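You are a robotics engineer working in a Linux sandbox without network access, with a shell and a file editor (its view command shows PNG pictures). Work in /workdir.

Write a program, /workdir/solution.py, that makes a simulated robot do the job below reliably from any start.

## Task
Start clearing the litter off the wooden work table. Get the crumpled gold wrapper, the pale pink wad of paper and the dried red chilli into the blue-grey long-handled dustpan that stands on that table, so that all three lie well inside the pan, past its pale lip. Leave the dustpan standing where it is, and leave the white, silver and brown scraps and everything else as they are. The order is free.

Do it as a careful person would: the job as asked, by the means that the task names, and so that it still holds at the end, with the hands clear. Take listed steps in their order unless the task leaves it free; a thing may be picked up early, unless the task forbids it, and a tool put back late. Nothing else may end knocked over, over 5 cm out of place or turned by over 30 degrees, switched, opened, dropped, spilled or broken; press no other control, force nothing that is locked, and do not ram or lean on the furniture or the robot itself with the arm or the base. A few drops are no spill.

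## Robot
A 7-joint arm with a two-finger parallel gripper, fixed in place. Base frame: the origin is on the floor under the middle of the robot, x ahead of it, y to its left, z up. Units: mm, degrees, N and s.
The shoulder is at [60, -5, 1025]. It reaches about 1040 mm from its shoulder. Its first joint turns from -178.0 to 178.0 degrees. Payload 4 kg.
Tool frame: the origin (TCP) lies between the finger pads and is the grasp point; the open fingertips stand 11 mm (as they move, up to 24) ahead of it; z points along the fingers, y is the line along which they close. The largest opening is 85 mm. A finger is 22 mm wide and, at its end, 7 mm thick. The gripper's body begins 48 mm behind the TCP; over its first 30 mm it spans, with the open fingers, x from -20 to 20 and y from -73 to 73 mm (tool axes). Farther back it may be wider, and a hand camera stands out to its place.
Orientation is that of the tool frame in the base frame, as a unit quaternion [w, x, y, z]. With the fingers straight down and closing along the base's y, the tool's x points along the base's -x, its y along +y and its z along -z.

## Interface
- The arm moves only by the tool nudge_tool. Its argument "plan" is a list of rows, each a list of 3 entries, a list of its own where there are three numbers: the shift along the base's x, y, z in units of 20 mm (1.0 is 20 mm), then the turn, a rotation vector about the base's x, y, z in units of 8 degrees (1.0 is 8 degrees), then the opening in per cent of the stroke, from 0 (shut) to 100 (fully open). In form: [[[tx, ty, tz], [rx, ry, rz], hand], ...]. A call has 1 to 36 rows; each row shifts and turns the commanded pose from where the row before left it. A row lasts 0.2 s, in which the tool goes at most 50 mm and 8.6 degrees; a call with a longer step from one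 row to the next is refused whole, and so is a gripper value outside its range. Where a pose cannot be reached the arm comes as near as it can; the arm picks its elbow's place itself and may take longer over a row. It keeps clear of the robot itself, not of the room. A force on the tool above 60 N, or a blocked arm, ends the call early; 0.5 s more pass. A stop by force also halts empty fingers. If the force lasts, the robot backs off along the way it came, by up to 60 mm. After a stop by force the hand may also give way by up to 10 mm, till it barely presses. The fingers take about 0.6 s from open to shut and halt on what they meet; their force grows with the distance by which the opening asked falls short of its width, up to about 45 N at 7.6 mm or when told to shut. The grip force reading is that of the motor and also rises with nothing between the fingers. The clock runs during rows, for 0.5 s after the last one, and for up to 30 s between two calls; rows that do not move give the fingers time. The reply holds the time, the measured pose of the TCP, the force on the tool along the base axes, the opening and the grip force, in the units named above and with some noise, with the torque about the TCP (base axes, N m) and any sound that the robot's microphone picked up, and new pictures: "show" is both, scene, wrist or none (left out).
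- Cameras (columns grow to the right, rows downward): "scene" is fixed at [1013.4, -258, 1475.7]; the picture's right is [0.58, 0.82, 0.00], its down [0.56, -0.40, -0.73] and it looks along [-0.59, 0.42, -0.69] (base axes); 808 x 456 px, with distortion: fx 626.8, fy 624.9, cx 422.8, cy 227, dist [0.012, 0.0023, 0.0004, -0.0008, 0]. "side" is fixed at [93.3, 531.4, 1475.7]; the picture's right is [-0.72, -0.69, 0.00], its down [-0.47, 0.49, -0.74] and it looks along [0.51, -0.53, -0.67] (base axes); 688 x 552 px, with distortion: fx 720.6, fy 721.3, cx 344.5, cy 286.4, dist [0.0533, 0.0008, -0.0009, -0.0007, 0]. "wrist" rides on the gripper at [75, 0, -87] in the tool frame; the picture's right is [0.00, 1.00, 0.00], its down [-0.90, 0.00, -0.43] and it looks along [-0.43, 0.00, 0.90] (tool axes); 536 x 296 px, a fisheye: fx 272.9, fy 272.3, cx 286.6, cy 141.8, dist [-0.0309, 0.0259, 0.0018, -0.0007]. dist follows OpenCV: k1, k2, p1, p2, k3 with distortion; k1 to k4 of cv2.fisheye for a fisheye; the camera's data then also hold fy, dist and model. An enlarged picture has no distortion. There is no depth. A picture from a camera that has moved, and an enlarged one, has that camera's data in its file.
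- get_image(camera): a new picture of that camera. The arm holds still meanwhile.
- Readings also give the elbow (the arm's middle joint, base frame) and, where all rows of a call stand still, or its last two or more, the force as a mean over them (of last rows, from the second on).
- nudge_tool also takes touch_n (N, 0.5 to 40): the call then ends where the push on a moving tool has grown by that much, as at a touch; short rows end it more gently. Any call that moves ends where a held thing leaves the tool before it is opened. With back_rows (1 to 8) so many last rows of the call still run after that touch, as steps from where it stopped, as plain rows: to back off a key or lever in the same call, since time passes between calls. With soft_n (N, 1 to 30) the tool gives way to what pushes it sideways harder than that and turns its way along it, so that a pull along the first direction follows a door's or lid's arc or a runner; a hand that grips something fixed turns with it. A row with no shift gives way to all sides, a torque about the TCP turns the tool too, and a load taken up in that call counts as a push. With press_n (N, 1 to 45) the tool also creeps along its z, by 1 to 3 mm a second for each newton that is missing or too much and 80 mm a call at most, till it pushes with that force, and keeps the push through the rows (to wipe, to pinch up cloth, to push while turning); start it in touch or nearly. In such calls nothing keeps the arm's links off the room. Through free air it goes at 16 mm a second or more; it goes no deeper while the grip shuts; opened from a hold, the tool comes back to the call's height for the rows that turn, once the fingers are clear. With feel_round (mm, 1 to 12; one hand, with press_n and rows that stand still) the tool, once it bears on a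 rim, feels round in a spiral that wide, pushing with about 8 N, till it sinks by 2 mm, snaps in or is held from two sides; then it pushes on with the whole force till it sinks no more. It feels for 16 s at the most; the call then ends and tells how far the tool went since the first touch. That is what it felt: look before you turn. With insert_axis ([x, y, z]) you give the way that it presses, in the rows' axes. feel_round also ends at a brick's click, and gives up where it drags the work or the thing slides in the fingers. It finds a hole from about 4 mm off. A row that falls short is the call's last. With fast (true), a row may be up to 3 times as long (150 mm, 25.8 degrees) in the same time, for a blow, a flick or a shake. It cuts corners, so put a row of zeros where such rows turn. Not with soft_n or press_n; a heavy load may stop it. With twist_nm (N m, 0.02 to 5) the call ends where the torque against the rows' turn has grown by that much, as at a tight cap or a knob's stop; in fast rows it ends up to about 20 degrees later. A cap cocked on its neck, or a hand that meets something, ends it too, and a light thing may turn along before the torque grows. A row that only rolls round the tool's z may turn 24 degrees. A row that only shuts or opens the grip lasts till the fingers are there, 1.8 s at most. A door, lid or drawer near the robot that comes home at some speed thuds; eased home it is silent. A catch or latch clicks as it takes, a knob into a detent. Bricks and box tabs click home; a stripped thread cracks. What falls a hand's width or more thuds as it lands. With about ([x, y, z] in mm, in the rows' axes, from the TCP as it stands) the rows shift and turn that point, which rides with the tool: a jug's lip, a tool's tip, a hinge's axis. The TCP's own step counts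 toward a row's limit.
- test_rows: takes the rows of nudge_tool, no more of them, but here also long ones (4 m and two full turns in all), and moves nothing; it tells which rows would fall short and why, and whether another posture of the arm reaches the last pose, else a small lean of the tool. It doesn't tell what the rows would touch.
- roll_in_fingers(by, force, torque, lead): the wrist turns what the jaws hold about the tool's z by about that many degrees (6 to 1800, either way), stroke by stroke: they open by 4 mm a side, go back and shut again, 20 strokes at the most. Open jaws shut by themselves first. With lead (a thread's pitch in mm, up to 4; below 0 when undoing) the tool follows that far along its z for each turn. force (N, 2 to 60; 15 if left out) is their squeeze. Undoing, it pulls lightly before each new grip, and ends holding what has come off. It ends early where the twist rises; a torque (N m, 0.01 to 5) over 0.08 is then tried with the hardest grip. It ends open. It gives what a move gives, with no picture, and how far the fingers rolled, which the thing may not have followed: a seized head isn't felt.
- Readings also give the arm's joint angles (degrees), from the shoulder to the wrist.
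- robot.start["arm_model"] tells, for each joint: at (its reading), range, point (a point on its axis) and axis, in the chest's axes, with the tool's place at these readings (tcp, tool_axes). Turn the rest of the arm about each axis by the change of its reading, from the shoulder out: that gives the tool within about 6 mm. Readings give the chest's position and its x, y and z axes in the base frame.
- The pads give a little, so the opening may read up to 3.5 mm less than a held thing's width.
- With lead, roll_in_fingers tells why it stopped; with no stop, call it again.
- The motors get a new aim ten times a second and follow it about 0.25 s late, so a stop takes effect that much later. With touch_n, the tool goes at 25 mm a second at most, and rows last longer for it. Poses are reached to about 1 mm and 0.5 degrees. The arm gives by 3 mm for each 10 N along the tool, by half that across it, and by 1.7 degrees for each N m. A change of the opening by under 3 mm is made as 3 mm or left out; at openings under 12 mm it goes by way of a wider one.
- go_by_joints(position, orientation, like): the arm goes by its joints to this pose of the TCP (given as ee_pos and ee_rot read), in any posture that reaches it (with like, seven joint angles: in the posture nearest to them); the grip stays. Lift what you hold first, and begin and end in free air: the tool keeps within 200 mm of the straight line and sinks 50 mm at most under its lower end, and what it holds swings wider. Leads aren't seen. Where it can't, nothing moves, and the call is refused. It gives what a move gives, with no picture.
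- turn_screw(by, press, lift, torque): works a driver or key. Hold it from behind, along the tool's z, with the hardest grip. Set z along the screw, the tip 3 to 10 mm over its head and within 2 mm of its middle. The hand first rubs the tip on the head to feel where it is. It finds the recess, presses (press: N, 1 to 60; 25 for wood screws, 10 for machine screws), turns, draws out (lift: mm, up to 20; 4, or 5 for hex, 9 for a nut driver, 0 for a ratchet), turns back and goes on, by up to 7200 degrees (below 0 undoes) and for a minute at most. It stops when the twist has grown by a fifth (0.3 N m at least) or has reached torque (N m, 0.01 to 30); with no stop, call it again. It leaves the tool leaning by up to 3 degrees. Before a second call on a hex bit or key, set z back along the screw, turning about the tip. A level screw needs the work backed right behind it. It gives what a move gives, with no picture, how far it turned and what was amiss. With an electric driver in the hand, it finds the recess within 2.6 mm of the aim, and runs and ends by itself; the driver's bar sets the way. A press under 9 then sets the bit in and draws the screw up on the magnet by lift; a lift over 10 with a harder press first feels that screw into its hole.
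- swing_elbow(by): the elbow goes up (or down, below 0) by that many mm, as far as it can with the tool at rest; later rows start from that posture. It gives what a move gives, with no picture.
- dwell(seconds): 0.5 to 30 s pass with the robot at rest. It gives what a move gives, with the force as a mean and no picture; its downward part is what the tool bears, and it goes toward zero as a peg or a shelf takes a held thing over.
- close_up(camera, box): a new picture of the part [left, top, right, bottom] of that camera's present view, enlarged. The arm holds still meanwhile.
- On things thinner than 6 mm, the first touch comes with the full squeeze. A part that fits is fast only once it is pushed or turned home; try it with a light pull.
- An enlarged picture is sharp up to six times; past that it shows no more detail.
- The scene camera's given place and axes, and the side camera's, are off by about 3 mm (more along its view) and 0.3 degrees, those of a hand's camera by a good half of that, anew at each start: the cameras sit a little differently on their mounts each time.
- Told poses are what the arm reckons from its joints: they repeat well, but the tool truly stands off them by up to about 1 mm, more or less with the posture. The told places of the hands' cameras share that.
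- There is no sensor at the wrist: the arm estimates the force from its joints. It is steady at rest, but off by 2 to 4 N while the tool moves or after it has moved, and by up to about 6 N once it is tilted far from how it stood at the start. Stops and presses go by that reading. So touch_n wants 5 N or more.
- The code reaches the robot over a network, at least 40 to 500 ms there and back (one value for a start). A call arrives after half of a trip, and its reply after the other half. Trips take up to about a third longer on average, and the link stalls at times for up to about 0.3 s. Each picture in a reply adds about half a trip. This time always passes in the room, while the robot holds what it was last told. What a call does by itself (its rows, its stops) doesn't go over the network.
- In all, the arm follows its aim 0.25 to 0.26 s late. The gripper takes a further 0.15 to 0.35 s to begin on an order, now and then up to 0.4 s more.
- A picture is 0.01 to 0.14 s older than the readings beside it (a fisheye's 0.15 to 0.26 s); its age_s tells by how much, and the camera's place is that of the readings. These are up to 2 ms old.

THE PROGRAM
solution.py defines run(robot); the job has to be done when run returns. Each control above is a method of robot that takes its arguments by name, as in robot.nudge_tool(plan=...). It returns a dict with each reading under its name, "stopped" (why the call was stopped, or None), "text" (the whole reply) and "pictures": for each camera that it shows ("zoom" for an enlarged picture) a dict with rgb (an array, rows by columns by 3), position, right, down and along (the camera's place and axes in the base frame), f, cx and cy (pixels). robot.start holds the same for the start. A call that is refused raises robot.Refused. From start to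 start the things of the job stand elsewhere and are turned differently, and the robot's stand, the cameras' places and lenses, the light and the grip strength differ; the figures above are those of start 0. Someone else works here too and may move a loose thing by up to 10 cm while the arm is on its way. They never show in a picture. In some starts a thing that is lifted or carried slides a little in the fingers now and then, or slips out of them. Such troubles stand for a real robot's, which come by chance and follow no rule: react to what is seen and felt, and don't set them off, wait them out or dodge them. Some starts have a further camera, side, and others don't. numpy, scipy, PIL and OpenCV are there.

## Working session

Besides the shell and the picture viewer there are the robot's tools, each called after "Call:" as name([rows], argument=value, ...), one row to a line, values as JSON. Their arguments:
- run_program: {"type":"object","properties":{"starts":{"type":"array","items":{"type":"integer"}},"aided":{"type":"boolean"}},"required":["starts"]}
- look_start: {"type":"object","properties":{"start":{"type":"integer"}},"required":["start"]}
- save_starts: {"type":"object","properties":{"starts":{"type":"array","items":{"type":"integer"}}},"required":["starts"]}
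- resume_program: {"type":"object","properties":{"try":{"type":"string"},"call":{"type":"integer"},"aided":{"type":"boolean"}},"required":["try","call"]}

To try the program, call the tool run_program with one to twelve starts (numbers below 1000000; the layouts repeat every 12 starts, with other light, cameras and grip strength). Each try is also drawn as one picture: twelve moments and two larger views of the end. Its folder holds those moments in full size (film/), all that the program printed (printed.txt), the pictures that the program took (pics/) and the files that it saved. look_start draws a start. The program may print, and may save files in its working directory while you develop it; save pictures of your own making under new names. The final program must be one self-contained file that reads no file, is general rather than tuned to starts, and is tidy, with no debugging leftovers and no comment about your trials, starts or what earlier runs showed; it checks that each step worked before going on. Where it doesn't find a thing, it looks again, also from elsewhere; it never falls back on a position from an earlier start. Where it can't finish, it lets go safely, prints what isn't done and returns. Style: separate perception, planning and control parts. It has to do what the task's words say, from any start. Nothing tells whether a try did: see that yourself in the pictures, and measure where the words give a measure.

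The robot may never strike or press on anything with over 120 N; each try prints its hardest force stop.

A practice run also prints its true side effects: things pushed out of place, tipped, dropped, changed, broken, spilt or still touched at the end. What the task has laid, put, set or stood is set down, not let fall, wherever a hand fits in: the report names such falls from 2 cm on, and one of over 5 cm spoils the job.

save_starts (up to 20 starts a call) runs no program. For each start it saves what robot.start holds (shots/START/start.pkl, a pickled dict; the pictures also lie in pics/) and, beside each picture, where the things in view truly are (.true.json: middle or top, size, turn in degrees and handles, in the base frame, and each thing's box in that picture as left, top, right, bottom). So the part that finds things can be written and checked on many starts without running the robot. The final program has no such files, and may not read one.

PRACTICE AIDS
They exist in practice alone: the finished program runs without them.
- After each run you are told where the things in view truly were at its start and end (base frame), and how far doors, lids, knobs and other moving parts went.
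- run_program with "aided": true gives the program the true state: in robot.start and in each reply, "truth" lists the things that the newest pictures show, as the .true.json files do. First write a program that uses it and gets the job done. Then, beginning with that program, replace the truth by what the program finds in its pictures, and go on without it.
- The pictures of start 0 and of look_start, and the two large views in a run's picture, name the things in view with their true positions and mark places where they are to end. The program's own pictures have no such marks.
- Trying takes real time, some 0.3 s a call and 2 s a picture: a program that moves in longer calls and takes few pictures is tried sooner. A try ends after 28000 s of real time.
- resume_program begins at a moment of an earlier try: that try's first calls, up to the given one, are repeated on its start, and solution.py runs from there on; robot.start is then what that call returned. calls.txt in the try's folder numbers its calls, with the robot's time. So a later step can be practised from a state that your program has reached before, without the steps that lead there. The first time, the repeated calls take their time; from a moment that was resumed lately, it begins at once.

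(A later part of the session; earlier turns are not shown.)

View /tmp/a.png

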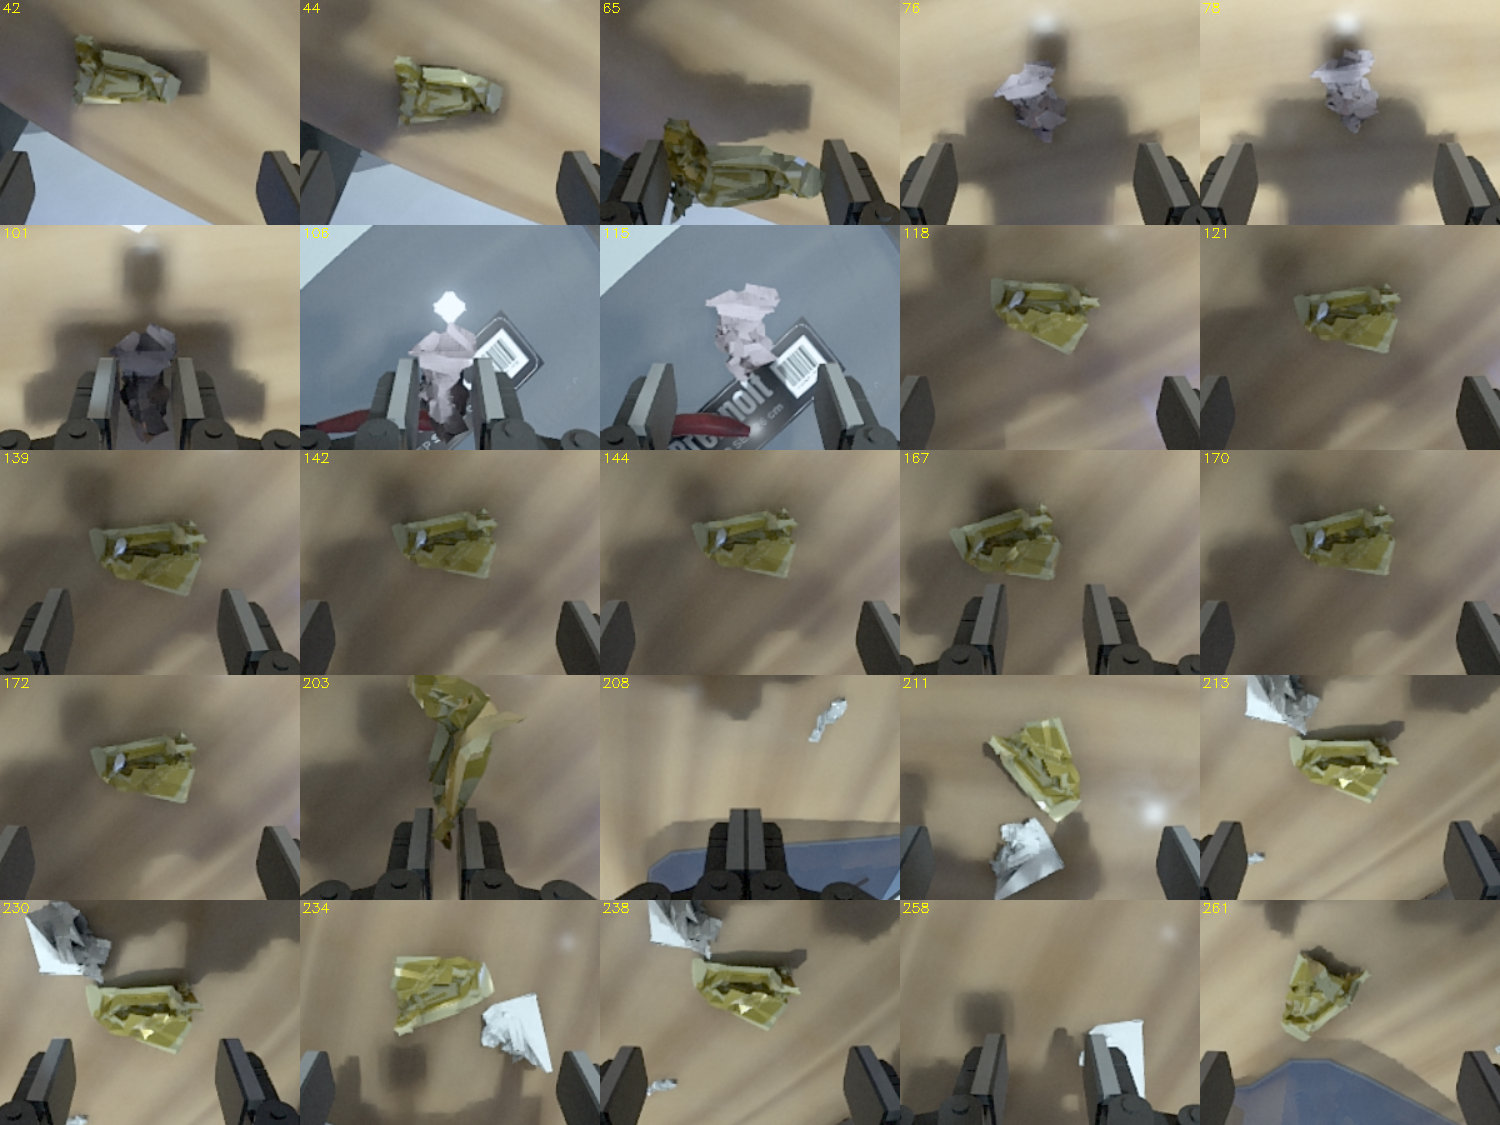

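```bash
cd /workdir; wc -l src/*.py; cat src/a_geometry.py src/b_perception.py
```

```text
  308 src/a_geometry.py
  406 src/b_perception.py
  301 src/c_planning.py
  407 src/d_control.py
    6 src/e_dbg.py
 1428 total
"""Picks the gold wrapper, the pink wad and the red chilli off the table and sets them down in the dustpan.

Parts: shapes and kinematics, perception, planning, control.
Units are mm and degrees, in the base frame unless said otherwise.

A pose is [x, y, z, heading, lean_x, lean_y]: the TCP, the compass direction of the tool's x (the
camera's side), and the angle and direction by which the wrist leans away from above the TCP.
Bodies are modelled as sets of balls, rows of [x, y, z, radius].
"""
from dataclasses import dataclass, replace
from itertools import permutations

import cv2
import numpy as np
from scipy.optimize import minimize
from scipy.spatial import cKDTree
from scipy.spatial.transform import Rotation


# ======================================================================================
# Shapes and kinematics
# ======================================================================================

@dataclass(frozen=True)
class Kind:
    """A piece of litter, and the way to hold it."""
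    name: str
    height: float
    length: float       # of its coloured part, seen from above
    width: float
    hue: tuple          # see View
    grip_angle: float   # from its length to the line along which the fingers close
    leeway: float       # how far that angle may well be off
    grip_width: float   # the opening of the fingers when they are shut on it
    free_width: float   # an opening in which it can't stay hooked


# The wrapper is a wedge that squeezes out of a grip across its sides, so it is held end to end.
CHILLI = Kind("dried red chilli", 12, 72, 12, (0.6, 0.3), grip_angle=90, leeway=8, grip_width=13, free_width=32)
WRAPPER = Kind("gold wrapper", 24, 60, 40, (-0.13, -0.08), grip_angle=7, leeway=4, grip_width=60, free_width=78)
WAD = Kind("pink wad", 26, 44, 34, (-0.09, 0.39), grip_angle=90, leeway=20, grip_width=21, free_width=54)
LITTER = (CHILLI, WRAPPER, WAD)
STALK = 35          # the chilli's dark stalk reaches this far past its red body

STROKE = 85.0       # widest opening of the fingers
WRIST_BACK = 309.5  # from the TCP back to the wrist joint
UP = np.array([0.0, 0.0, 1.0])


def direction(degrees):
    """Level unit vectors in these compass directions."""
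    angle = np.radians(degrees)
    return np.stack([np.cos(angle), np.sin(angle)], -1)


def bearing(vector):
    return np.degrees(np.arctan2(vector[..., 1], vector[..., 0]))


def wrap(degrees):
    return (degrees + 180) % 360 - 180


def norm(vectors):
    return np.linalg.norm(vectors, axis=-1)


def excess(value, limit=0.0):
    return np.maximum(value - limit, 0.0)


def grid(*axes):
    """All combinations of the values on these axes, one to a row."""
    return np.stack(np.meshgrid(*axes, indexing="ij"), -1).reshape(-1, len(axes)).astype(float)


def join(*columns):
    """Stacks arrays side by side along their last axis; a plain number fills a column."""
    shape = np.broadcast_shapes(*(np.shape(c)[:-1] for c in columns))
    return np.concatenate([np.broadcast_to(c, shape + (np.shape(c)[-1:] or (1,))) for c in columns], -1)


def ball_gaps(balls, others):
    """The gap from each of the balls to the nearest of the others."""
    gaps = np.full(balls.shape[:-1], np.inf)
    for other in others:
        gaps = np.minimum(gaps, norm(balls[..., :3] - other[:3]) - other[3])
    return gaps - balls[..., 3]


def lowest(balls):
    return (balls[..., 2] - balls[..., 3]).min(-1)


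def tool_axes(poses):
    """The tool's x, y and z at these poses, as the columns of matrices."""
    flat = np.reshape(poses, (-1, 6))
    x = join(direction(flat[:, 3]), 0)
    upright = np.stack([x, np.cross(-UP, x), np.broadcast_to(-UP, x.shape)], -1)
    lean = Rotation.from_rotvec(join(-flat[:, 5:6], flat[:, 4:5], 0), degrees=True).as_matrix()
    return (lean @ upright).reshape(np.shape(poses)[:-1] + (3, 3))


def backed_off(poses, distance):
    """The poses drawn back along the fingers."""
    return poses - join(distance * tool_axes(poses)[..., 2], 0, 0, 0)


def raised(poses, distance):
    return poses + np.multiply.outer(distance, [0, 0, 1, 0, 0, 0])


def from_tool(poses, balls):
    """Where balls that ride on the tool are at these poses."""
    return join(poses[..., None, :3] + balls[:, :3] @ np.swapaxes(tool_axes(poses), -1, -2), balls[:, 3:])


def to_tool(pose, balls):
    return join((balls[:, :3] - pose[:3]) @ tool_axes(pose), balls[:, 3:])


def finger_reach(opening):
    """How far the fingertips stand ahead of the TCP."""
    return np.interp(opening, [17, 30, 42, 59, 72, STROKE], [24, 23.1, 22, 18.6, 15.2, 10.5])


def fingertips(opening):
    """The corners of the fingertips in the tool frame, as small balls."""
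    return np.array([[x, side * (opening / 2 + y), finger_reach(opening) - 1.5, 1.5]
                     for side in (-1, 1) for x in (-9.5, 9.5) for y in (1.5, 5.5)])


def closing_fingertips(opening, width):
    """All the places that the fingertips pass while they shut on a thing of this width."""
    return np.concatenate([fingertips(between) for between in np.linspace(width, opening, 3)])


def hand_balls(opening):
    """The fingers, the gripper's body, its cameras and the last link, in the tool frame."""
    half, tip = opening / 2, finger_reach(opening)
    finger = [(x, half + 3.5, tip - back, 7) for x in (-6, 6) for back in (7, 19)]
    finger += [(0, half + 7, tip - 32, 14), (0, half + 13, tip - 46, 19),
               (0, 36 + 0.42 * half, tip - 65, 20), (0, 42 + 0.28 * half, -68, 20)]
    body = [(0, 0, -72, 32), (0, 0, -105, 43), (0, 0, -145, 45), (0, 0, -185, 45), (0, 0, -225, 45),
            (0, 0, -265, 50), (52, 0, -105, 17), (81, 0, -100, 22), (-45, 0, -106, 30),
            (58, -30, -150, 22), (58, 0, -152, 24), (58, 30, -150, 22)]
    return np.array(finger + [(x, -y, z, r) for x, y, z, r in finger] + body, float)


class Arm:
    """The arm's kinematics, built from the model that the robot gives of itself."""

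    def __init__(self, start):
        model = start["arm_model"]
        axes, origin = np.array(start["chest axes"]), np.array(start["chest position"])
        self.zero = np.array(model["at"])
        self.limits = np.array(model["range"])
        self.points = np.array(model["point"]) @ axes + origin
        self.axes = np.array(model["axis"]) @ axes
        self.axes /= norm(self.axes)[:, None]
        self.tcp = np.array(model["tcp"]) @ axes + origin
        self.tool = (np.array(model["tool_axes"]) @ axes).T
        self.shoulder = np.array([*self.points[0, :2], self.points[1, 2]])
        self.upper = norm(self.points[3] - self.points[1])
        self.fore = norm(self.points[5] - self.points[3])

    def forward(self, joints):
        """The TCP, the tool's axes, and a point and the direction of each joint's axis."""
        turns = Rotation.from_rotvec(self.axes * (joints - self.zero)[:, None], degrees=True).as_matrix()
        turn, shift, points, axes = np.eye(3), np.zeros(3), [], []
        for point, axis, own in zip(self.points, self.axes, turns):
            points.append(turn @ point + shift)
            axes.append(turn @ axis)
            turn, shift = turn @ own, turn @ (point - own @ point) + shift
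        return turn @ self.tcp + shift, turn @ self.tool, np.array(points), np.array(axes)

    def track(self, joints, path):
        """The joint angles and elbow places that the arm takes along a path, by least joint motion."""
        angles, elbows = [], []
        for position, wanted in zip(path[:, :3], tool_axes(path)):
            for _ in range(2):
                tcp, tool, points, axes = self.forward(joints)
                error = np.r_[(position - tcp) / 1000, Rotation.from_matrix(wanted @ tool.T).as_rotvec()]
                jacobian = np.r_[np.cross(axes, tcp - points).T / 1000, axes.T]
                step = jacobian.T @ np.linalg.solve(jacobian @ jacobian.T + 1e-5 * np.eye(6), error)
                joints = joints + np.degrees(step)
            angles.append(joints)
            elbows.append(points[3])
        return np.array(angles), np.array(elbows)

    def upright_elbow(self, wrists):
        """Where the elbow is when it stands straight above the line from shoulder to wrist."""
        span = norm(wrists - self.shoulder)[..., None]
        along = (wrists - self.shoulder) / span
        across = UP - along * along[..., 2:]
        foot = (span ** 2 + self.upper ** 2 - self.fore ** 2) / (2 * span)
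        rise = np.sqrt(excess(self.upper ** 2 - foot ** 2))
        return self.shoulder + along * foot + across / norm(across)[..., None] * rise

    def link_balls(self, elbows, wrists):
        """The upper arm and the forearm."""
        elbows, wrists = elbows[..., None, :], wrists[..., None, :]
        upper = self.shoulder + np.linspace(0, 1, 9)[:, None] * (elbows - self.shoulder)
        fore = elbows + np.linspace(0, 1, 8)[1:, None] * (wrists - elbows)
        radii = np.array([62, 56, 52, 50, 50, 50, 52, 58, 64, 58, 52, 46, 46, 48, 52, 58], float)
        return join(np.concatenate([upper, fore], -2), radii[:, None])

    def facing(self, poses):
        """The compass direction in which the arm stretches out to these poses."""
        return bearing(wrist_of(poses) - self.shoulder)


def wrist_of(poses):
    return backed_off(poses, WRIST_BACK)[..., :3]


@dataclass(frozen=True)
class Pan:
    """The dustpan's place. Its own frame: origin on the table under the label, x across, y inward."""
    x: float
    y: float
    table: float
    yaw: float

    FLOOR = 3           # height of its floor over the table
    HALF_WIDTH = 135
    LIP_FRONT = -128.5
    LIP_BACK = -96
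    BACK = 140

    def to_base(self, rows):
        """Points or balls, from the pan's frame to the base frame."""
        level = rows[..., :1] * direction(self.yaw) + rows[..., 1:2] * direction(self.yaw + 90)
        return join(level + (self.x, self.y), rows[..., 2:3] + self.table, rows[..., 3:])

    def local(self, points):
        offset = points[..., :2] - (self.x, self.y)
        return np.stack([offset @ direction(self.yaw), offset @ direction(self.yaw + 90)], -1)

    def covers(self, points, margin=0.0):
        x, y = np.moveaxis(self.local(points), -1, 0)
        return (abs(x) < self.HALF_WIDTH + margin) & (y > self.LIP_FRONT - margin) & (y < self.BACK + margin)

    def ground(self, point):
        """The height of what lies under this point: the pan's floor or the table."""
        return self.table + self.FLOOR * float(self.covers(point, -10))

    def depth_inside(self, balls):
        """How far the outermost of these balls lies within the flat floor behind the lip."""
        x, y = np.moveaxis(self.local(balls), -1, 0)
        return (np.minimum(110 - abs(x), -self.LIP_BACK - abs(y)) - balls[..., 3]).min(-1)

    def rim(self):
        """Balls along the top edge of the side walls, the back wall and its comb."""
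        corners = np.array([[132, -112, 12], [132, -50, 53], [132, 0, 76], [130, 50, 92], [126, 95, 101],
                            [105, 122, 106], [60, 122, 110], [0, 122, 112]], float)
        side = np.concatenate([np.linspace(a, b, 7) for a, b in zip(corners, corners[1:])])
        radii = np.interp(side[:, 1], [60, 122], [4, 16])
        side = join(side - UP * excess(radii, 4)[:, None], radii[:, None])
        return self.to_base(np.r_[side, side * (-1, 1, 1, 1)])

    def walls(self):
        """Balls that fill the walls from the rim down."""
        rim = self.rim()[::2]
        layers = [join(rim[:, :2], self.table + share * (rim[:, 2:3] - self.table), 14)
                  for share in (0.1, 0.3, 0.5, 0.7, 0.95)]
        return np.concatenate(layers)

    def handle(self):
        """Balls along the long handle, which leans back a little and ends in a bent grip."""
        z = np.arange(0, 890, 15.0)
        y = np.interp(z, [0, 100, 740, 886], [106, 108, 133, 180])
        radii = np.interp(z, [110, 130, 700, 800], [16, 12, 13, 45])
        return self.to_base(np.stack([0 * z, y, z, radii], -1))

    def distance_to(self, other):
        """The farthest that any corner of the pan lies from the same corner of the other."""
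        corners = grid([-self.HALF_WIDTH, self.HALF_WIDTH], [self.LIP_FRONT, self.BACK], [0])
        return norm((self.to_base(corners) - other.to_base(corners))[:, :2]).max()


@dataclass(frozen=True)
class State:
    """What the robot's readings say of the arm."""
    pose: np.ndarray
    joints: np.ndarray
    elbow: np.ndarray
    opening: float

    @staticmethod
    def read(reply, arm):
        w, x, y, z = reply["ee_rot"]
        axes = Rotation.from_quat([x, y, z, w]).as_matrix()
        back = -axes[:, 2]
        lean = direction(bearing(back)) * np.degrees(np.arccos(np.clip(back[2], -1, 1)))
        pose = np.r_[reply["ee_pos"], 0, lean]
        own_x = axes[:, 0] @ tool_axes(pose)
        joints = np.array(reply["joint angles"], float)
        # Headings aren't wrapped: they count along with the last joint, which can't turn all round.
        expected = arm.facing(pose) + joints[6]
        pose[3] = expected + wrap(-bearing(own_x) - expected)
        return State(pose, joints, np.array(reply["elbow"], float), float(reply["gripper_width"]))

    def balls(self, arm):
        return np.r_[from_tool(self.pose, hand_balls(self.opening)),
                     arm.link_balls(self.elbow, wrist_of(self.pose))]


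# ======================================================================================
# Perception
# ======================================================================================

@dataclass(frozen=True)
class Patch:
    """A square of a level plane, cut into cells: rows run along y, columns along x."""
    x: float
    y: float
    half: float
    cell: float

    @property
    def size(self):
        return int(2 * self.half / self.cell) + 1

    def place(self, rows, columns):
        return np.stack([columns, rows], -1) * self.cell + (self.x - self.half, self.y - self.half)

    def index(self, points):
        cells = np.rint((points[..., :2] - (self.x - self.half, self.y - self.half)) / self.cell)
        cells = np.clip(cells, 0, self.size - 1).astype(int)
        return cells[..., 1], cells[..., 0]

    def points(self, z):
        return join(self.place(*np.indices((self.size, self.size))), z)

    def disc(self, radius):
        return cv2.getStructuringElement(cv2.MORPH_ELLIPSE, (2 * int(round(radius / self.cell)) + 1,) * 2)

    def opened(self, mask, radius):
        return cv2.morphologyEx(mask.astype(np.uint8), cv2.MORPH_OPEN, self.disc(radius)) > 0

    def closed(self, mask, radius):
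        return cv2.morphologyEx(mask.astype(np.uint8), cv2.MORPH_CLOSE, self.disc(radius)) > 0

    def distance(self, mask):
        """Each cell's distance from the mask."""
        return np.minimum(cv2.distanceTransform((~mask).astype(np.uint8), cv2.DIST_L2, 5), 1e4) * self.cell
< truncated lines 355-398 >
... @ offset - ball[3] ** 2)
        if square > 0:
            along = rays @ offset
            covered |= (along > square ** 0.5) & (along < lengths)
    return covered


class View:
    """A picture whose colours are told relative to the table's wood, which cancels light and cast.

    The channels are redness log(R/G), blueness log(B/G) and brightness log(G), all 0 on the wood.
    """

    def __init__(self, picture, robot_balls):
        self.camera = picture
        self.eye = np.array(picture["position"], float)
        self.robot_balls = robot_balls + (0, 0, 0, 3)
        red, green, blue = np.moveaxis(np.log(cv2.GaussianBlur(np.float32(picture["rgb"]), (0, 0), 0.8) + 4), -1, 0)
        colours = np.stack([red - green, blue - green, green], -1)
        orange = colours[(abs(colours[..., 0] - 0.22) < 0.22) & (abs(colours[..., 1] + 0.38) < 0.24) & (green > 3.4)]
        self.colours = colours - np.median(orange, 0) if len(orange) > 500 else np.full_like(colours, 9)

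    def sample(self, points):
        """The colours at these points, and whether the points fall within the picture."""
        column, row, inside = project(self.camera, np.reshape(points, (-1,) + points.shape[-2:]))
        colours = cv2.remap(self.colours, np.float32(column), np.float32(row), cv2.INTER_LINEAR)
        return colours.reshape(points.shape), inside.reshape(points.shape[:-1])

    def in_sight(self, points, screens=()):
        """Whether these points are in sight past the robot and other screens."""
        return ~hidden(self.eye, points, [*self.robot_balls, *screens])

    def look(self, points, screens=()):
        """The colours at these points, and whether they are in the picture and in sight."""
        colours, seen = self.sample(points)
        seen[seen] = self.in_sight(points[seen], screens)
        return colours, seen


WOOD_HUE = (0.0, 0.0)
GREY_HUE = (-0.28, 0.39)    # of the pan, and of anything white


def hue_distance(colours, hue, blue_weight=1.0):
    return np.hypot(colours[..., 0] - hue[0], blue_weight * (colours[..., 1] - hue[1]))


def shaded(hue, colours, start, span, change):
    """The hue at these brightnesses: from a given darkness on, the room's bluer light takes over."""
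    shade = np.clip((-colours[..., 2] - start) / span, 0, 1)
    return hue[0] + shade * change[0], hue[1] + shade * change[1]


def is_wood(colours):
    slack = np.clip(-0.064 * colours[..., 2], 0, 0.064)
    return hue_distance(colours, shaded(WOOD_HUE, colours, 0, 1, (-0.04, 0.11))) < 0.11 + slack


def is_grey(colours):
    return hue_distance(colours, shaded(GREY_HUE, colours, 0.2, 0.4, (-0.06, 0.06))) < 0.12


def off_pink(colours):
    return hue_distance(colours, WAD.hue, blue_weight=0.6)


def has_colour_of(kind, colours):
    redness, blueness = colours[..., 0], colours[..., 1]
    if kind is CHILLI:
        return (redness > 0.3) & (blueness > -0.1)
    if kind is WRAPPER:
        return (abs(redness + 0.05) < 0.25) & (redness + 0.7 * blueness < -0.085) & ((redness < -0.06) | (blueness < -0.2))
    return (redness + 0.7 * blueness > 0.095) & (off_pink(colours) < 0.125)


# ----- the dustpan -----

PAN_PATTERN = [  # left, right, front, back, brightness against the wood; later rows lie on top
    (-135, 135, Pan.LIP_FRONT, Pan.LIP_BACK, 0.5),
    (-135, 135, Pan.LIP_BACK, Pan.BACK, -0.32),
    (-53, 53, -18, 19, -0.9),
    (-48, -23, -11, 13, 0.45),
    (-17, 45, -13, 1, 0.5),
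]


def pan_pattern(local, blur):
    """The brightness and the greyness expected at points of the pan's frame."""
    def within(value, low, high):
        return 0.5 * (np.tanh((value - low) / blur) - np.tanh((value - high) / blur))

    brightness, greyness = np.zeros(local.shape[:-1]), np.zeros(local.shape[:-1])
    for left, right, front, back, level in PAN_PATTERN:
        share = within(local[..., 0], left, right) * within(local[..., 1], front, back)
        brightness += share * (level - brightness)
        greyness += share * (1 - greyness)
    return brightness, greyness


def on_pan_pattern(local):
    """The parts of the pattern that the walls don't hide: the floor, the lip and the wood before it."""
    x, y = abs(local[..., 0]), local[..., 1]
    return ((x < 90) & (y > -150) & (y < 50)) | ((x < 155) & (y > -150) & (y < -114))


def pan_outline():
    """Points just within the pan's outline, in its own frame. From no side does wood show at them."""
    rim = Pan(0, 0, 0, 0).rim()[::2, :3] * (0.96, 0.96, 0.92)
    return np.r_[rim, join(rim[:, :2], Pan.FLOOR), grid(np.arange(-128, 129, 16), [Pan.LIP_FRONT + 6], [Pan.FLOOR])]


def pan_features(colours):
    return np.clip(colours[..., 2], -1, 0.8), np.clip(colours[..., 1] / 0.35, 0, 1) * (colours[..., 0] < 0.1)


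def search_pan(view, table):
    """The place at which the pan's pattern best matches a view, if the table has this height."""
    area, stencil = workspace(8), Patch(0, 0, 216, 8)
    colours, seen = view.look(area.points(table + Pan.FLOOR))
    grey = is_grey(colours) & seen
    pale, wood = grey & (colours[..., 2] > 0.15), is_wood(colours) & seen
    maps = np.float32([pale, grey & ~pale, wood])
    best, found = -1.0, None
    for yaw in range(0, 360, 9):
        local = Pan(0, 0, table, yaw).local(stencil.points(0))
        brightness, greyness = pan_pattern(local, 1)
        used, front = on_pan_pattern(local), local[..., 1] < Pan.LIP_BACK
        light, dark = used & (brightness > 0.3), used & (brightness < -0.2)
        weights = [(light & front) / (light & front).sum() + 0.7 * (light & ~front) / (light & ~front).sum(),
                   dark / dark.sum(), (used & (greyness < 0.1)) / (used & (greyness < 0.1)).sum()]
        parts = [cv2.filter2D(m, -1, np.float32(w), borderType=cv2.BORDER_CONSTANT) for m, w in zip(maps, weights)]
        score = parts[0] * (parts[1] + 0.1) * (parts[2] + 0.1)
        if score.max() > best:
            best = score.max()
            found = Pan(*area.place(*np.unravel_index(score.argmax(), score.shape)), table, yaw)
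    return found


def fit_pan(view, guess, free_height=False):
    """Refines a guess of the pan's place. Gives the pan and how well its pattern matches (0 to 1)."""
    local = grid(np.arange(-154, 155, 4), np.arange(-149, 50, 3), [Pan.FLOOR])
    local, outline = local[on_pan_pattern(local)], pan_outline()
    on_label = np.all(abs(local[:, :2]) < (60, 25), 1)

    def moved(pan, step):
        return Pan(pan.x + step[0], pan.y + step[1], pan.table + sum(step[3:]), pan.yaw + step[2] / 2)

    def mismatch(step, pan, points, edge, brightness, greyness):
        bright, grey = pan_features(view.sample(moved(pan, step).to_base(np.r_[points, edge]))[0])
        count = len(points)
        return (np.sum(excess(0.3 - grey[count:])) / len(outline)
                - 0.7 * correlation(bright[:count], brightness) - 0.3 * correlation(grey[:count], greyness))

    pan, match = guess, 0.0
    for blur in (9, 3):
        colours, seen = view.look(pan.to_base(local))
        if seen.mean() < 0.7 or seen[on_label].mean() < 0.7:
            return guess, 0.0
        seen &= ~np.any([has_colour_of(kind, colours) for kind in LITTER], 0)
        edge = outline[view.look(pan.to_base(outline))[1]]
        simplex = np.eye(5, 4, -1) * blur if free_height else np.eye(4, 3, -1) * blur
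        result = minimize(mismatch, simplex[0], (pan, local[seen], edge, *pan_pattern(local[seen], blur)),
                          "Nelder-Mead", options={"initial_simplex": simplex, "xatol": 0.2, "fatol": 1e-3})
        pan, match = moved(pan, result.x), -result.fun
    return pan, match


def correlation(a, b):
    a, b = a - a.mean(), b - b.mean()
    return float(a @ b / (norm(a) * norm(b) + 1e-6))


PAN_MATCH = 0.8     # a pattern that matches at least this well is the pan
TABLE_HEIGHTS = (750, 850, 650)     # first guesses that span the heights of work tables


def find_pan(views, table=None):
    """Searches the views for the pan, and for the table's height unless that is given."""
    for height in TABLE_HEIGHTS if table is None else [table]:
        for view in views:
            pan, match = fit_pan(view, search_pan(view, height), free_height=table is None)
            if match > PAN_MATCH and abs(pan.table - height) < 100:
                return pan
    return None


# ----- the litter -----

@dataclass(frozen=True)
class Sighting:
    """A piece of litter as one view shows it."""
    kind: Kind
    centre: np.ndarray  # its middle, at half its height
    axis: float         # compass direction of its length
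    cells: np.ndarray   # the level places that its coloured part covers
    balls: np.ndarray
    quality: float      # 1 for a blob of just the right size, shape and surroundings

    def moved_to(self, centre):
        shift = centre - self.centre
        return replace(self, centre=centre, cells=self.cells + shift[:2], balls=self.balls + join(shift, 0))


def litter_balls(kind, centre, axis, cells):
    """Balls that fill a piece of litter; the chilli's stalk is allowed for at both ends."""
    radius = kind.height / 2
    if kind is CHILLI:
        offsets = np.linspace(-1, 1, 11)[:, None] * direction(axis) * (kind.length / 2 + STALK - radius)
    else:
        rays = direction(axis + np.arange(0, 360, 45))
        extent = np.percentile((cells - centre[:2]) @ rays.T, 99, axis=0)
        offsets = np.r_[rays * excess(extent, radius)[:, None], [[0, 0]]]
    return join(centre[:2] + offsets, centre[2], radius)


def blobs(area, mask, least, most):
    """The connected parts of a mask, cleared of specks and cracks, that cover so many square mm."""
    mask = area.closed(area.opened(area.closed(mask, 3), 2), 5)
    count, labels, stats, _ = cv2.connectedComponentsWithStats(mask.astype(np.uint8))
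    return [labels == i for i in range(1, count) if least < stats[i, cv2.CC_STAT_AREA] * area.cell ** 2 < most]


def find_litter(view, kind, pan, area):
    """All blobs within the area that could be this piece of litter, the likeliest first."""
    points = area.points(pan.ground(np.array([area.x, area.y])) + kind.height / 2)
    colours, seen = view.sample(points)
    mask = has_colour_of(kind, colours) & seen
    seen &= area.distance(area.opened(mask, 2)) < 20
    seen[seen] = view.in_sight(points[seen], np.r_[pan.handle(), pan.walls() - (0, 0, 6, 4)])
    mask &= seen
    usual = 0.72 * kind.length * kind.width
    # In shade the varnish has a pinkish sheen, which is less blue than the wad next to it.
    masks = [mask & (colours[..., 1] > least) for least in (0.23, 0.28, 0.33, 0.38)] if kind is WAD else [mask]
    found = []
    for blob in (blob for mask in masks for blob in blobs(area, mask, 0.2 * usual, 3.5 * usual)):
        cells, ring = points[blob][:, :2], area.ring(blob, 3, 11)
        centre = points[blob].mean(0)
        spreads, axes = np.linalg.eigh(np.cov(cells.T))
        quality = (likeness(len(cells) * area.cell ** 2, usual, 0.8) * likeness(4 * spreads[1] ** 0.5, kind.length, 0.45)
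                   * colour_likeness(kind, colours[blob], colours[ring & seen], pan.covers(centre))
                   * (0.5 + 0.5 * seen[ring].mean()))
        if quality > 0.2:
            axis = float(bearing(axes[:, 1]))
            found.append(Sighting(kind, centre, axis, cells, litter_balls(kind, centre, axis, cells), quality))
    found.sort(key=lambda sighting: -sighting.quality)
    return [one for i, one in enumerate(found) if all(norm(one.centre - other.centre) > 30 for other in found[:i])]


def likeness(value, usual, spread):
    return float(np.exp(-0.5 * (np.log(value / usual) / spread) ** 2))


def colour_likeness(kind, inside, around, in_pan):
    """How much a blob looks like this piece on the table or in the pan, not a sheen or something beyond."""
    if len(around) < 10:
        return 0.0
    colour = np.median(inside, 0)
    contrast = hue_distance(np.array(kind.hue), GREY_HUE if in_pan else WOOD_HUE)
    like = (np.interp(np.median(hue_distance(around, colour)) / contrast, [0.3, 0.6], [0, 1])
            * np.interp(np.mean(is_wood(around) | is_grey(around)), [0, 0.5], [0, 1]))
    if kind is WAD:
        # White and silver scraps are less red, black things are darker, and a flat scrap has no creases.
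        light, dark = np.percentile(inside[:, 2], [85, 30])
        like *= (np.interp(off_pink(colour), [0.065, 0.115], [1, 0]) * np.interp(light, [-1.9, -1.5], [0, 1])
                 * np.interp(light - dark, [0.06, 0.15], [0, 1]))
    return float(like)


def table_outline(bare):
    """The table top: the convex outline of the largest stretch of bare wood."""
    contours, _ = cv2.findContours(bare.astype(np.uint8), cv2.RETR_EXTERNAL, cv2.CHAIN_APPROX_SIMPLE)
    outline = np.zeros(bare.shape, np.uint8)
    if contours:
        cv2.fillConvexPoly(outline, cv2.convexHull(max(contours, key=cv2.contourArea)), 1)
    return outline > 0


def find_neighbours(view, sighting, pan):
    """Small balls on whatever else lies round a piece of litter, where the fingers shouldn't land."""
    area = Patch(*sighting.centre[:2], 90, 2)
    points = area.points(sighting.centre[2] - sighting.kind.height / 4)
    colours, seen = view.look(points)
    own = np.zeros(seen.shape, bool)
    own[area.index(sighting.cells)] = True
    ground = is_wood(colours) | (is_grey(colours) & pan.covers(points))
    other = seen & ~ground & (colours[..., 2] > -1) & (area.distance(own) > 7)
    other = area.opened(other & table_outline(area.opened(ground & seen, 4)), 2)
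    other[1::2], other[:, 1::2] = False, False
    return join(points[other], 2)


ELBOW_ROOM = 620    # the free room round the robot
OVERHANG = 120      # a big thing may stand out this far over wood that shows bare


class TableMap:
    """Where the table is bare and where something covers it, gathered from all views so far."""

    def __init__(self):
        self.area = workspace(5)
        self.bare = np.zeros((self.area.size,) * 2, bool)
        self.covered = self.bare.copy()

    def add(self, view, pan):
        colours, seen = view.look(self.area.points(pan.table), np.r_[pan.handle(), pan.walls()] + (0, 0, 0, 6))
        wood = is_wood(colours)
        self.bare |= self.area.opened(seen & wood & (colours[..., 2] > -0.5), 12)
        self.covered |= seen & ~wood

    def top(self, pan):
        return table_outline(self.bare | pan.covers(self.area.points(0)))

    def tall_things(self, pan, robot):
        """Where something tall may be: on or near big covered stretches, and beyond the table as seen.

        The room next to the robot, and between it and the table, counts as free.
        """
        points, top = self.area.points(0), self.top(pan)
        in_pan = pan.covers(points, 15)
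        big = self.area.opened(self.covered & ~self.bare & top & ~in_pan, 42)
        free = table_outline(top | (norm(points[..., :2] - robot[:2]) < ELBOW_ROOM)) & ~big
        return (~free | (self.area.distance(~free & self.covered) < OVERHANG)) & ~in_pan
```

```bash
cd /workdir; cat src/c_planning.py
```

```text
# ======================================================================================
# Planning
# ======================================================================================

HOVER = 75          # the hand looks at a piece from this far back along the fingers
APPROACH = 40       # the last straight stretch into the pan
CARRY_HEIGHT = 42   # just clears the scraps on the table
TALL = 330          # big and unknown things are taken to be this tall
LEANS = np.array([lean for lean in grid(np.arange(-30, 31, 5), np.arange(-30, 31, 5)) if norm(lean) < 33])
GRASP_LEANS = grid(np.arange(-30, 31, 5), [-20, -14, -9, -5, -2, 0, 2, 5, 9, 14, 20])   # along the tool's x and y


def ramp(value, free, scale, limit=np.inf):
    """A cost that is 0 up to free, 1 at free + scale, and infinite past the limit."""
    return np.where(value > limit, np.inf, (excess(value, free) / scale) ** 2)


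class World:
    """What the arm has to keep clear of: the pan's walls and handle, and wherever tall things may be."""

    def __init__(self, arm, pan, table_map):
        self.arm, self.pan, self.area = arm, pan, table_map.area
        self.handle = pan.handle()
        self.within_table = self.area.depth(table_map.top(pan))
        self.to_tall = -self.area.depth(table_map.tall_things(pan, arm.shoulder))
        rim = pan.rim()
        self.walls = []
        for top in pan.table + np.arange(25, 130, 12):
            mask = np.zeros(self.within_table.shape, np.uint8)
            for ball in rim[rim[:, 2] + rim[:, 3] > top - 12]:
                row, column = self.area.index(ball)
                cv2.circle(mask, (int(column), int(row)), int(round(ball[3] / self.area.cell)), 1, -1)
            self.walls.append((top, self.area.distance(mask > 0)))

    def lift(self, balls, margin, layers):
        """How far each set of balls must rise to clear these layers of obstacles by the margin."""
        index, reach = self.area.index(balls), balls[..., 3] + margin
        needed = np.zeros(balls.shape[:-2])
        for top, distance in layers:
            overlap = reach ** 2 - excess(distance[index]) ** 2
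            rise = np.where(overlap > 0, top + np.sqrt(excess(overlap)) - balls[..., 2], 0)
            needed = np.maximum(needed, rise.max(-1))
        return needed

    def tall_gap(self, balls):
        above = balls[..., 2] - balls[..., 3] > self.pan.table + TALL
        return np.where(above, np.inf, self.to_tall[self.area.index(balls)] - balls[..., 3]).min(-1)

    def handle_gap(self, balls):
        x, y, radius = (np.interp(balls[..., 2], self.handle[:, 2], self.handle[:, i]) for i in (0, 1, 3))
        return (np.hypot(balls[..., 0] - x, balls[..., 1] - y) - radius - balls[..., 3]).min(-1)

    def arm_cost(self, poses, headroom=0):
        """How awkward the poses are for the arm's links, which may have to rise by the headroom."""
        wrists = wrist_of(poses)
        elbows = self.arm.upright_elbow(wrists)
        span = norm(wrists - self.arm.shoulder)
        stretch = np.maximum(span, norm(wrists + UP * headroom - self.arm.shoulder))
        outward = np.sum((elbows - self.arm.shoulder)[..., :2] * direction(self.arm.facing(poses)), -1)
        gap = self.handle_gap(self.arm.link_balls(elbows, wrists))
        return (ramp(stretch, 690, 18, 724) + ramp(-span, -300, 25, -258) + ramp(-outward, -90, 30, -35)
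                + ramp(-gap, -55, 14, -20))

    def hand_cost(self, poses, body):
        """How awkward the poses are for the last joint, and how near the hand comes to things."""
        balls = from_tool(poses, body)
        near_walls = sum(weight * (self.lift(balls, margin, self.walls) > 0)
                         for margin, weight in ((24, 0.7), (16, 2), (10, 6), (5, 1000)))
        return (ramp(abs(poses[..., 3] - self.arm.facing(poses)), 100, 30, 152)
                + ramp(-self.handle_gap(balls), -40, 12, -12) + np.where(near_walls < 1000, near_walls, np.inf)
                + ramp(-self.tall_gap(balls), -10, 8, 50))


def turn_cost(poses, state):
    return abs(poses[..., 3] - state.pose[3]) / 200


def best_first(poses, costs, count):
    """The cheapest feasible poses, skipping any that is much like a cheaper one."""
    chosen = []
    for i in np.argsort(costs)[:400]:
        if np.isfinite(costs[i]) and len(chosen) < count and all(
                norm((poses[i] - poses[j]) * (1, 1, 1, 0.7, 3, 3)) > 25 for j in chosen):
            chosen.append(i)
    return chosen


# ----- grasps -----

@dataclass(frozen=True)
class Grasp:
    pose: np.ndarray
    opening: float      # of the fingers on the way down
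    cost: float


def plan_grasps(world, state, sighting, neighbours):
    """Ways to take a piece with both fingertips down at the table, the best first."""
    kind, ground = sighting.kind, world.pan.ground(sighting.centre)
    facing = bearing(sighting.centre - world.arm.shoulder)
    others = cKDTree(neighbours[:, :2]) if neighbours is not None and len(neighbours) else None
    options = []
    for turn in np.arange(-180, 180, 10):
        askew = abs(wrap(2 * turn)) / 2
        heading = facing + wrap(sighting.axis + kind.grip_angle + 90 + turn - facing)
        sides = direction([heading, heading + 90])
        along, across = sides @ (sighting.cells - sighting.centre[:2]).T
        between = abs(along) < 16
        low, high = np.percentile(across[between] if between.any() else across, [0.5, 99.5])
        width = max(high - low, kind.grip_width)
        leans = GRASP_LEANS @ sides
        poses = join(sighting.centre + join(sides[1] * (low + high) / 2, 0), heading, leans)
        sinking = (lowest(from_tool(poses, fingertips(kind.grip_width))) - ground) / np.cos(np.radians(norm(leans)))
        poses = backed_off(poses, -sinking[:, None])
        uneven = width * abs(np.sin(np.radians(GRASP_LEANS[:, 1])))
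        shared = (world.arm_cost(poses, HOVER) + turn_cost(poses, state) + ramp(norm(leans), 0, 10)
                  + ramp(uneven, 0, 1.5) + width / 10 + ramp(width, 68, 4) + min(ramp(askew, 0, kind.leeway), 40))
        for slack, narrowness in ((30, 0), (16, 1.5)):
            opening = min(width + slack, STROKE)
            tips = from_tool(poses, closing_fingertips(opening, kind.grip_width))
            placed = backed_off(poses, excess(ground - lowest(tips))[:, None])
            off_table = -world.within_table[world.area.index(tips)].min(-1)
            costs = (shared + narrowness + world.hand_cost(placed, hand_balls(opening))
                     + np.minimum(ramp(off_table, -5, 12), 4))
            if others is not None:
                costs += ramp(-others.query(tips[..., :2])[0].min(-1), -14, 5)
            options += [Grasp(pose, opening, cost) for pose, cost in zip(placed, costs)]
    chosen = best_first(np.array([g.pose for g in options]), np.array([g.cost for g in options]), 4)
    return [options[i] for i in chosen]


# ----- places in the pan -----

def plan_drops(world, state, load, opening, lying, to_come):
    """Poses that set the load down deep in the pan, beside what lies there, with room for what is to come.

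    The fingers have room to open that wide there.
    """
    pan = world.pan
    spots = pan.to_base(grid(np.arange(-72, 73, 12), np.arange(-48, 49, 12), [pan.FLOOR + 20]))
    leaning = join(spots[:, None], 0, LEANS[None])
    arm_costs = world.arm_cost(leaning, 70) + ramp(norm(LEANS), 0, 14)
    easiest = np.argsort(arm_costs, 1)[:, :5]
    rows = np.arange(len(spots))[:, None]
    poses, costs = leaning[rows, easiest].reshape(-1, 6), arm_costs[rows, easiest].ravel()
    poses, costs = poses[np.isfinite(costs)], costs[np.isfinite(costs)]
    turns = np.arange(-150, 151, 15)
    facing = bearing(np.array([pan.x, pan.y]) - world.arm.shoulder[:2])
    poses = (poses[:, None] + np.multiply.outer(facing + turns, [0, 0, 0, 1, 0, 0])).reshape(-1, 6)
    costs = np.repeat(costs, len(turns))

    floor = pan.table + pan.FLOOR
    poses = raised(poses, floor - lowest(from_tool(poses, np.r_[load, fingertips(state.opening)])))
    piece = from_tool(poses, load)
    fall = (piece[..., 2] - piece[..., 3]).mean(-1) - floor
    costs = costs + ramp(-pan.depth_inside(piece), -32, 10, -10) + ramp(fall, 2, 5) + turn_cost(poses, state)
    opened = hand_balls(opening)
    if len(lying):
        low_parts = np.r_[load, opened[opened[:, 2] > -15]]
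        costs += np.minimum(ramp(-ball_gaps(from_tool(poses, low_parts), lying).min(-1), -14, 5), 30)
    keep = np.argsort(costs)[:2500]
    poses, costs, piece = poses[keep], costs[keep], piece[keep]
    body = np.r_[load, opened]
    costs += np.maximum(world.hand_cost(poses, body), world.hand_cost(backed_off(poses, APPROACH), body))

    keep = np.argsort(costs)[:400]
    poses, costs, piece = poses[keep], costs[keep], piece[keep]
    spot_costs = np.minimum(arm_costs.min(1), 30) + ramp(-pan.depth_inside(join(spots[:, None], 28)), -32, 10)
    costs += [room_cost(spots, spot_costs, np.r_[lying, balls], to_come) for balls in piece]
    return poses[best_first(poses, costs, 6)]


def room_cost(spots, spot_costs, lying, count):
    """The cost of the best spots that are left for so many more pieces."""
    if count == 0:
        return 0.0
    costs = spot_costs + ramp(-ball_gaps(join(spots, 28), lying), -14, 6)
    if count == 1:
        return costs.min()
    return (costs[:, None] + costs + ramp(-norm(spots[:, None] - spots), -70, 6)).min()


# ----- places to look from -----

def plan_looks(world, state, mount, points, heights):
    """Poses at these heights over the table from which the hand's camera sees the points, the best first."""
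    steps = np.arange(-360, 361, 60)
    offsets = grid(steps, steps, heights, np.arange(-135, 136, 30))
    places = offsets + (*points.mean(0)[:2], world.pan.table, 0)
    places[:, 3] += bearing(places - join(world.arm.shoulder, 0))
    leans = np.r_[[[0, 0]], 18 * direction(np.arange(0, 360, 60))]
    poses = join(places[:, None], leans[None]).reshape(-1, 6)
    eyes = from_tool(poses, join(mount["position"][None], 0))[:, 0, :3]
    rays = points.mean(0) - eyes
    costs = (world.arm_cost(poses) + ramp(np.degrees(np.arccos(-rays[:, 2] / norm(rays))), 10, 15, 55)
             + ramp(norm(poses[:, 4:]), 0, 25) + 2 * turn_cost(poses, state)
             + norm(poses[:, :3] - state.pose[:3]) / 300)
    poses, costs, eyes = (values[np.isfinite(costs)] for values in (poses, costs, eyes))
    body = hand_balls(STROKE)
    balls = np.concatenate([from_tool(poses, body), world.arm.link_balls(
        world.arm.upright_elbow(wrist_of(poses)), wrist_of(poses))], 1)
    in_tool = (points - poses[:, None, :3]) @ tool_axes(poses)
    seen = project(mount, in_tool)[2] & ~hidden(mount["position"], in_tool, body + (0, 0, 0, 3))
    costs += (world.hand_cost(poses, body) + ramp(-world.handle_gap(balls), -90, 20)
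              + ramp(-world.tall_gap(balls), -30, 20, -10) + 40 * (1 - seen.mean(1)))
    keep = np.argsort(costs)[:60]
    screens = np.r_[world.pan.walls(), world.handle]
    costs = costs[keep] + [20 * hidden(eye, points, screens).mean() for eye in eyes[keep]]
    return poses[keep][best_first(poses[keep], costs, 5)]


def search_places(world, state):
    """Places that cover the free part of the table within reach, in an order that starts near the hand."""
    places = join(grid(np.arange(-200, 1000, 250), np.arange(-875, 900, 250)), world.pan.table)
    index = world.area.index(places)
    places = places[(world.within_table[index] > -100) & (world.to_tall[index] > -60)
                    & (norm(places - world.arm.shoulder) < 900)]
    return places[np.argsort(norm(places - state.pose[:3]))]


# ----- routes -----

def spread(corners, count):
    """So many evenly spaced points along a line of corners, and its length."""
    stations = np.r_[0, np.cumsum(norm(np.diff(corners, axis=0)) + 1e-6)]
    wanted = np.linspace(0, stations[-1], count)
    return np.stack([np.interp(wanted, stations, column) for column in corners.T], -1), stations[-1]


def sweep(start, goal, vias, pace, count):
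    """Poses along a level line through the via points; a pace under 1 turns the hand early."""
    places, length = spread(np.array([start[:2], *vias, goal[:2]]), count)
    share = np.linspace(0, 1, count)[:, None]
    turned = np.clip(share / pace if pace < 1 else 1 - (1 - share) * pace, 0, 1)
    return join(places, start[2] + share * (goal[2] - start[2]), start[3:] + turned * (goal[3:] - start[3:])), length


def clear_of_obstacles(world, paths, lengths, body, height):
    """The paths, raised no more than is needed to pass over the scraps, the walls and tall things."""
    balls = from_tool(paths, body)
    over_table = excess(world.pan.table + height - lowest(balls))
    # A path may come as near to tall things as its ends are.
    slack = excess(20 - world.tall_gap(balls[0, [0, -1]]).min())
    lifts = np.maximum(over_table, world.lift(balls, 14, [*world.walls, (world.pan.table + TALL, world.to_tall + slack)]))
    stations = np.linspace(0, 1, paths.shape[1]) * np.asarray(lengths)[:, None]
    apart = excess(abs(stations[:, :, None] - stations[:, None, :]), 12)
    heights = ((paths[..., 2] + lifts)[:, None, :] - apart).max(-1)
    return raised(paths, np.where(lifts.max(1, keepdims=True) > 0, heights - paths[..., 2], 0))


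def is_safe(world, state, path, body):
    """Follows the path with the arm's model: no joint comes to its end and no link near the handle."""
    arm = world.arm
    joints, elbows = arm.track(state.joints, path)
    room = np.minimum(joints - arm.limits[:, 0], arm.limits[:, 1] - joints)
    gaps = world.handle_gap(np.concatenate([from_tool(path, body), arm.link_balls(elbows, wrist_of(path))], 1))
    missed = norm(arm.forward(joints[-1])[0] - path[-1, :3])
    return bool(np.all(room >= np.minimum(room[0] - 1, 3)) and gaps.min() >= min(gaps[0] - 2, 14) and missed < 3)


def densified(corners, step=12):
    """The path with poses at most a step apart, a degree counting as 3 mm."""
    legs = [np.linspace(a, b, int(norm((b - a) * (1, 1, 1, 3, 3, 3)) / step) + 2)[1:]
            for a, b in zip(corners, corners[1:])]
    return np.concatenate([corners[:1], *legs])


def plan_route(world, state, goal, opening, load=(), onward=None):
    """A path to the goal that goes round the handle and over the rest; a load stays low over the table.

    With onward, the straight move from the goal on to that pose must be possible too.
    """
    body = np.array([*hand_balls(max(opening, state.opening)), *hand_balls(min(opening, state.opening))[:4], *load])
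    height = CARRY_HEIGHT if len(load) else CARRY_HEIGHT + 15
    ring = np.concatenate([world.handle[0, :2] + radius * direction(world.pan.yaw + np.arange(0, 360, 30))
                           for radius in (200, 310)])
    out = norm(ring - world.arm.shoulder[:2])
    ring = ring[(out > 300) & (out < 800) & (world.within_table[world.area.index(ring)] > 30)]
    tiers = ([()], [(), *zip(ring)], list(permutations(ring, 2)))
    for tier, good_enough in zip(tiers, (1.0, 25.0, np.inf)):
        ways = [(vias, pace) for vias in tier for pace in (1, 0.5, 2)]
        if not ways:
            continue
        paths, lengths = (np.array(v) for v in zip(*(sweep(state.pose, goal, *way, 28) for way in ways)))
        lifted = clear_of_obstacles(world, paths, lengths, body, height)
        balls = from_tool(lifted, body)
        awkward = np.minimum(world.arm_cost(lifted) + ramp(-world.handle_gap(balls), -50, 12), 60)
        too_high = (excess(lowest(balls), world.pan.table + height + 8) / 400 if len(load)
                    else excess(lifted[..., 2] - paths[..., 2], height) / 15000)
        costs = (excess(awkward.max(1) - awkward[:, [0, -1]].max(1)) + too_high.mean(1) * lengths
                 + (lengths - norm(goal[:2] - state.pose[:2])) / 150 + [0.1 * (pace != 1) for _, pace in ways])
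        for i in np.argsort(costs)[:6]:
            if costs[i] < good_enough:
                path, length = sweep(state.pose, goal, *ways[i], 90)
                path = clear_of_obstacles(world, path[None], [length], body, height)[0]
                path = np.array([state.pose, *path, goal])
                if is_safe(world, state, densified(path if onward is None else np.r_[path, [onward]]), body):
                    return path
    return None
```

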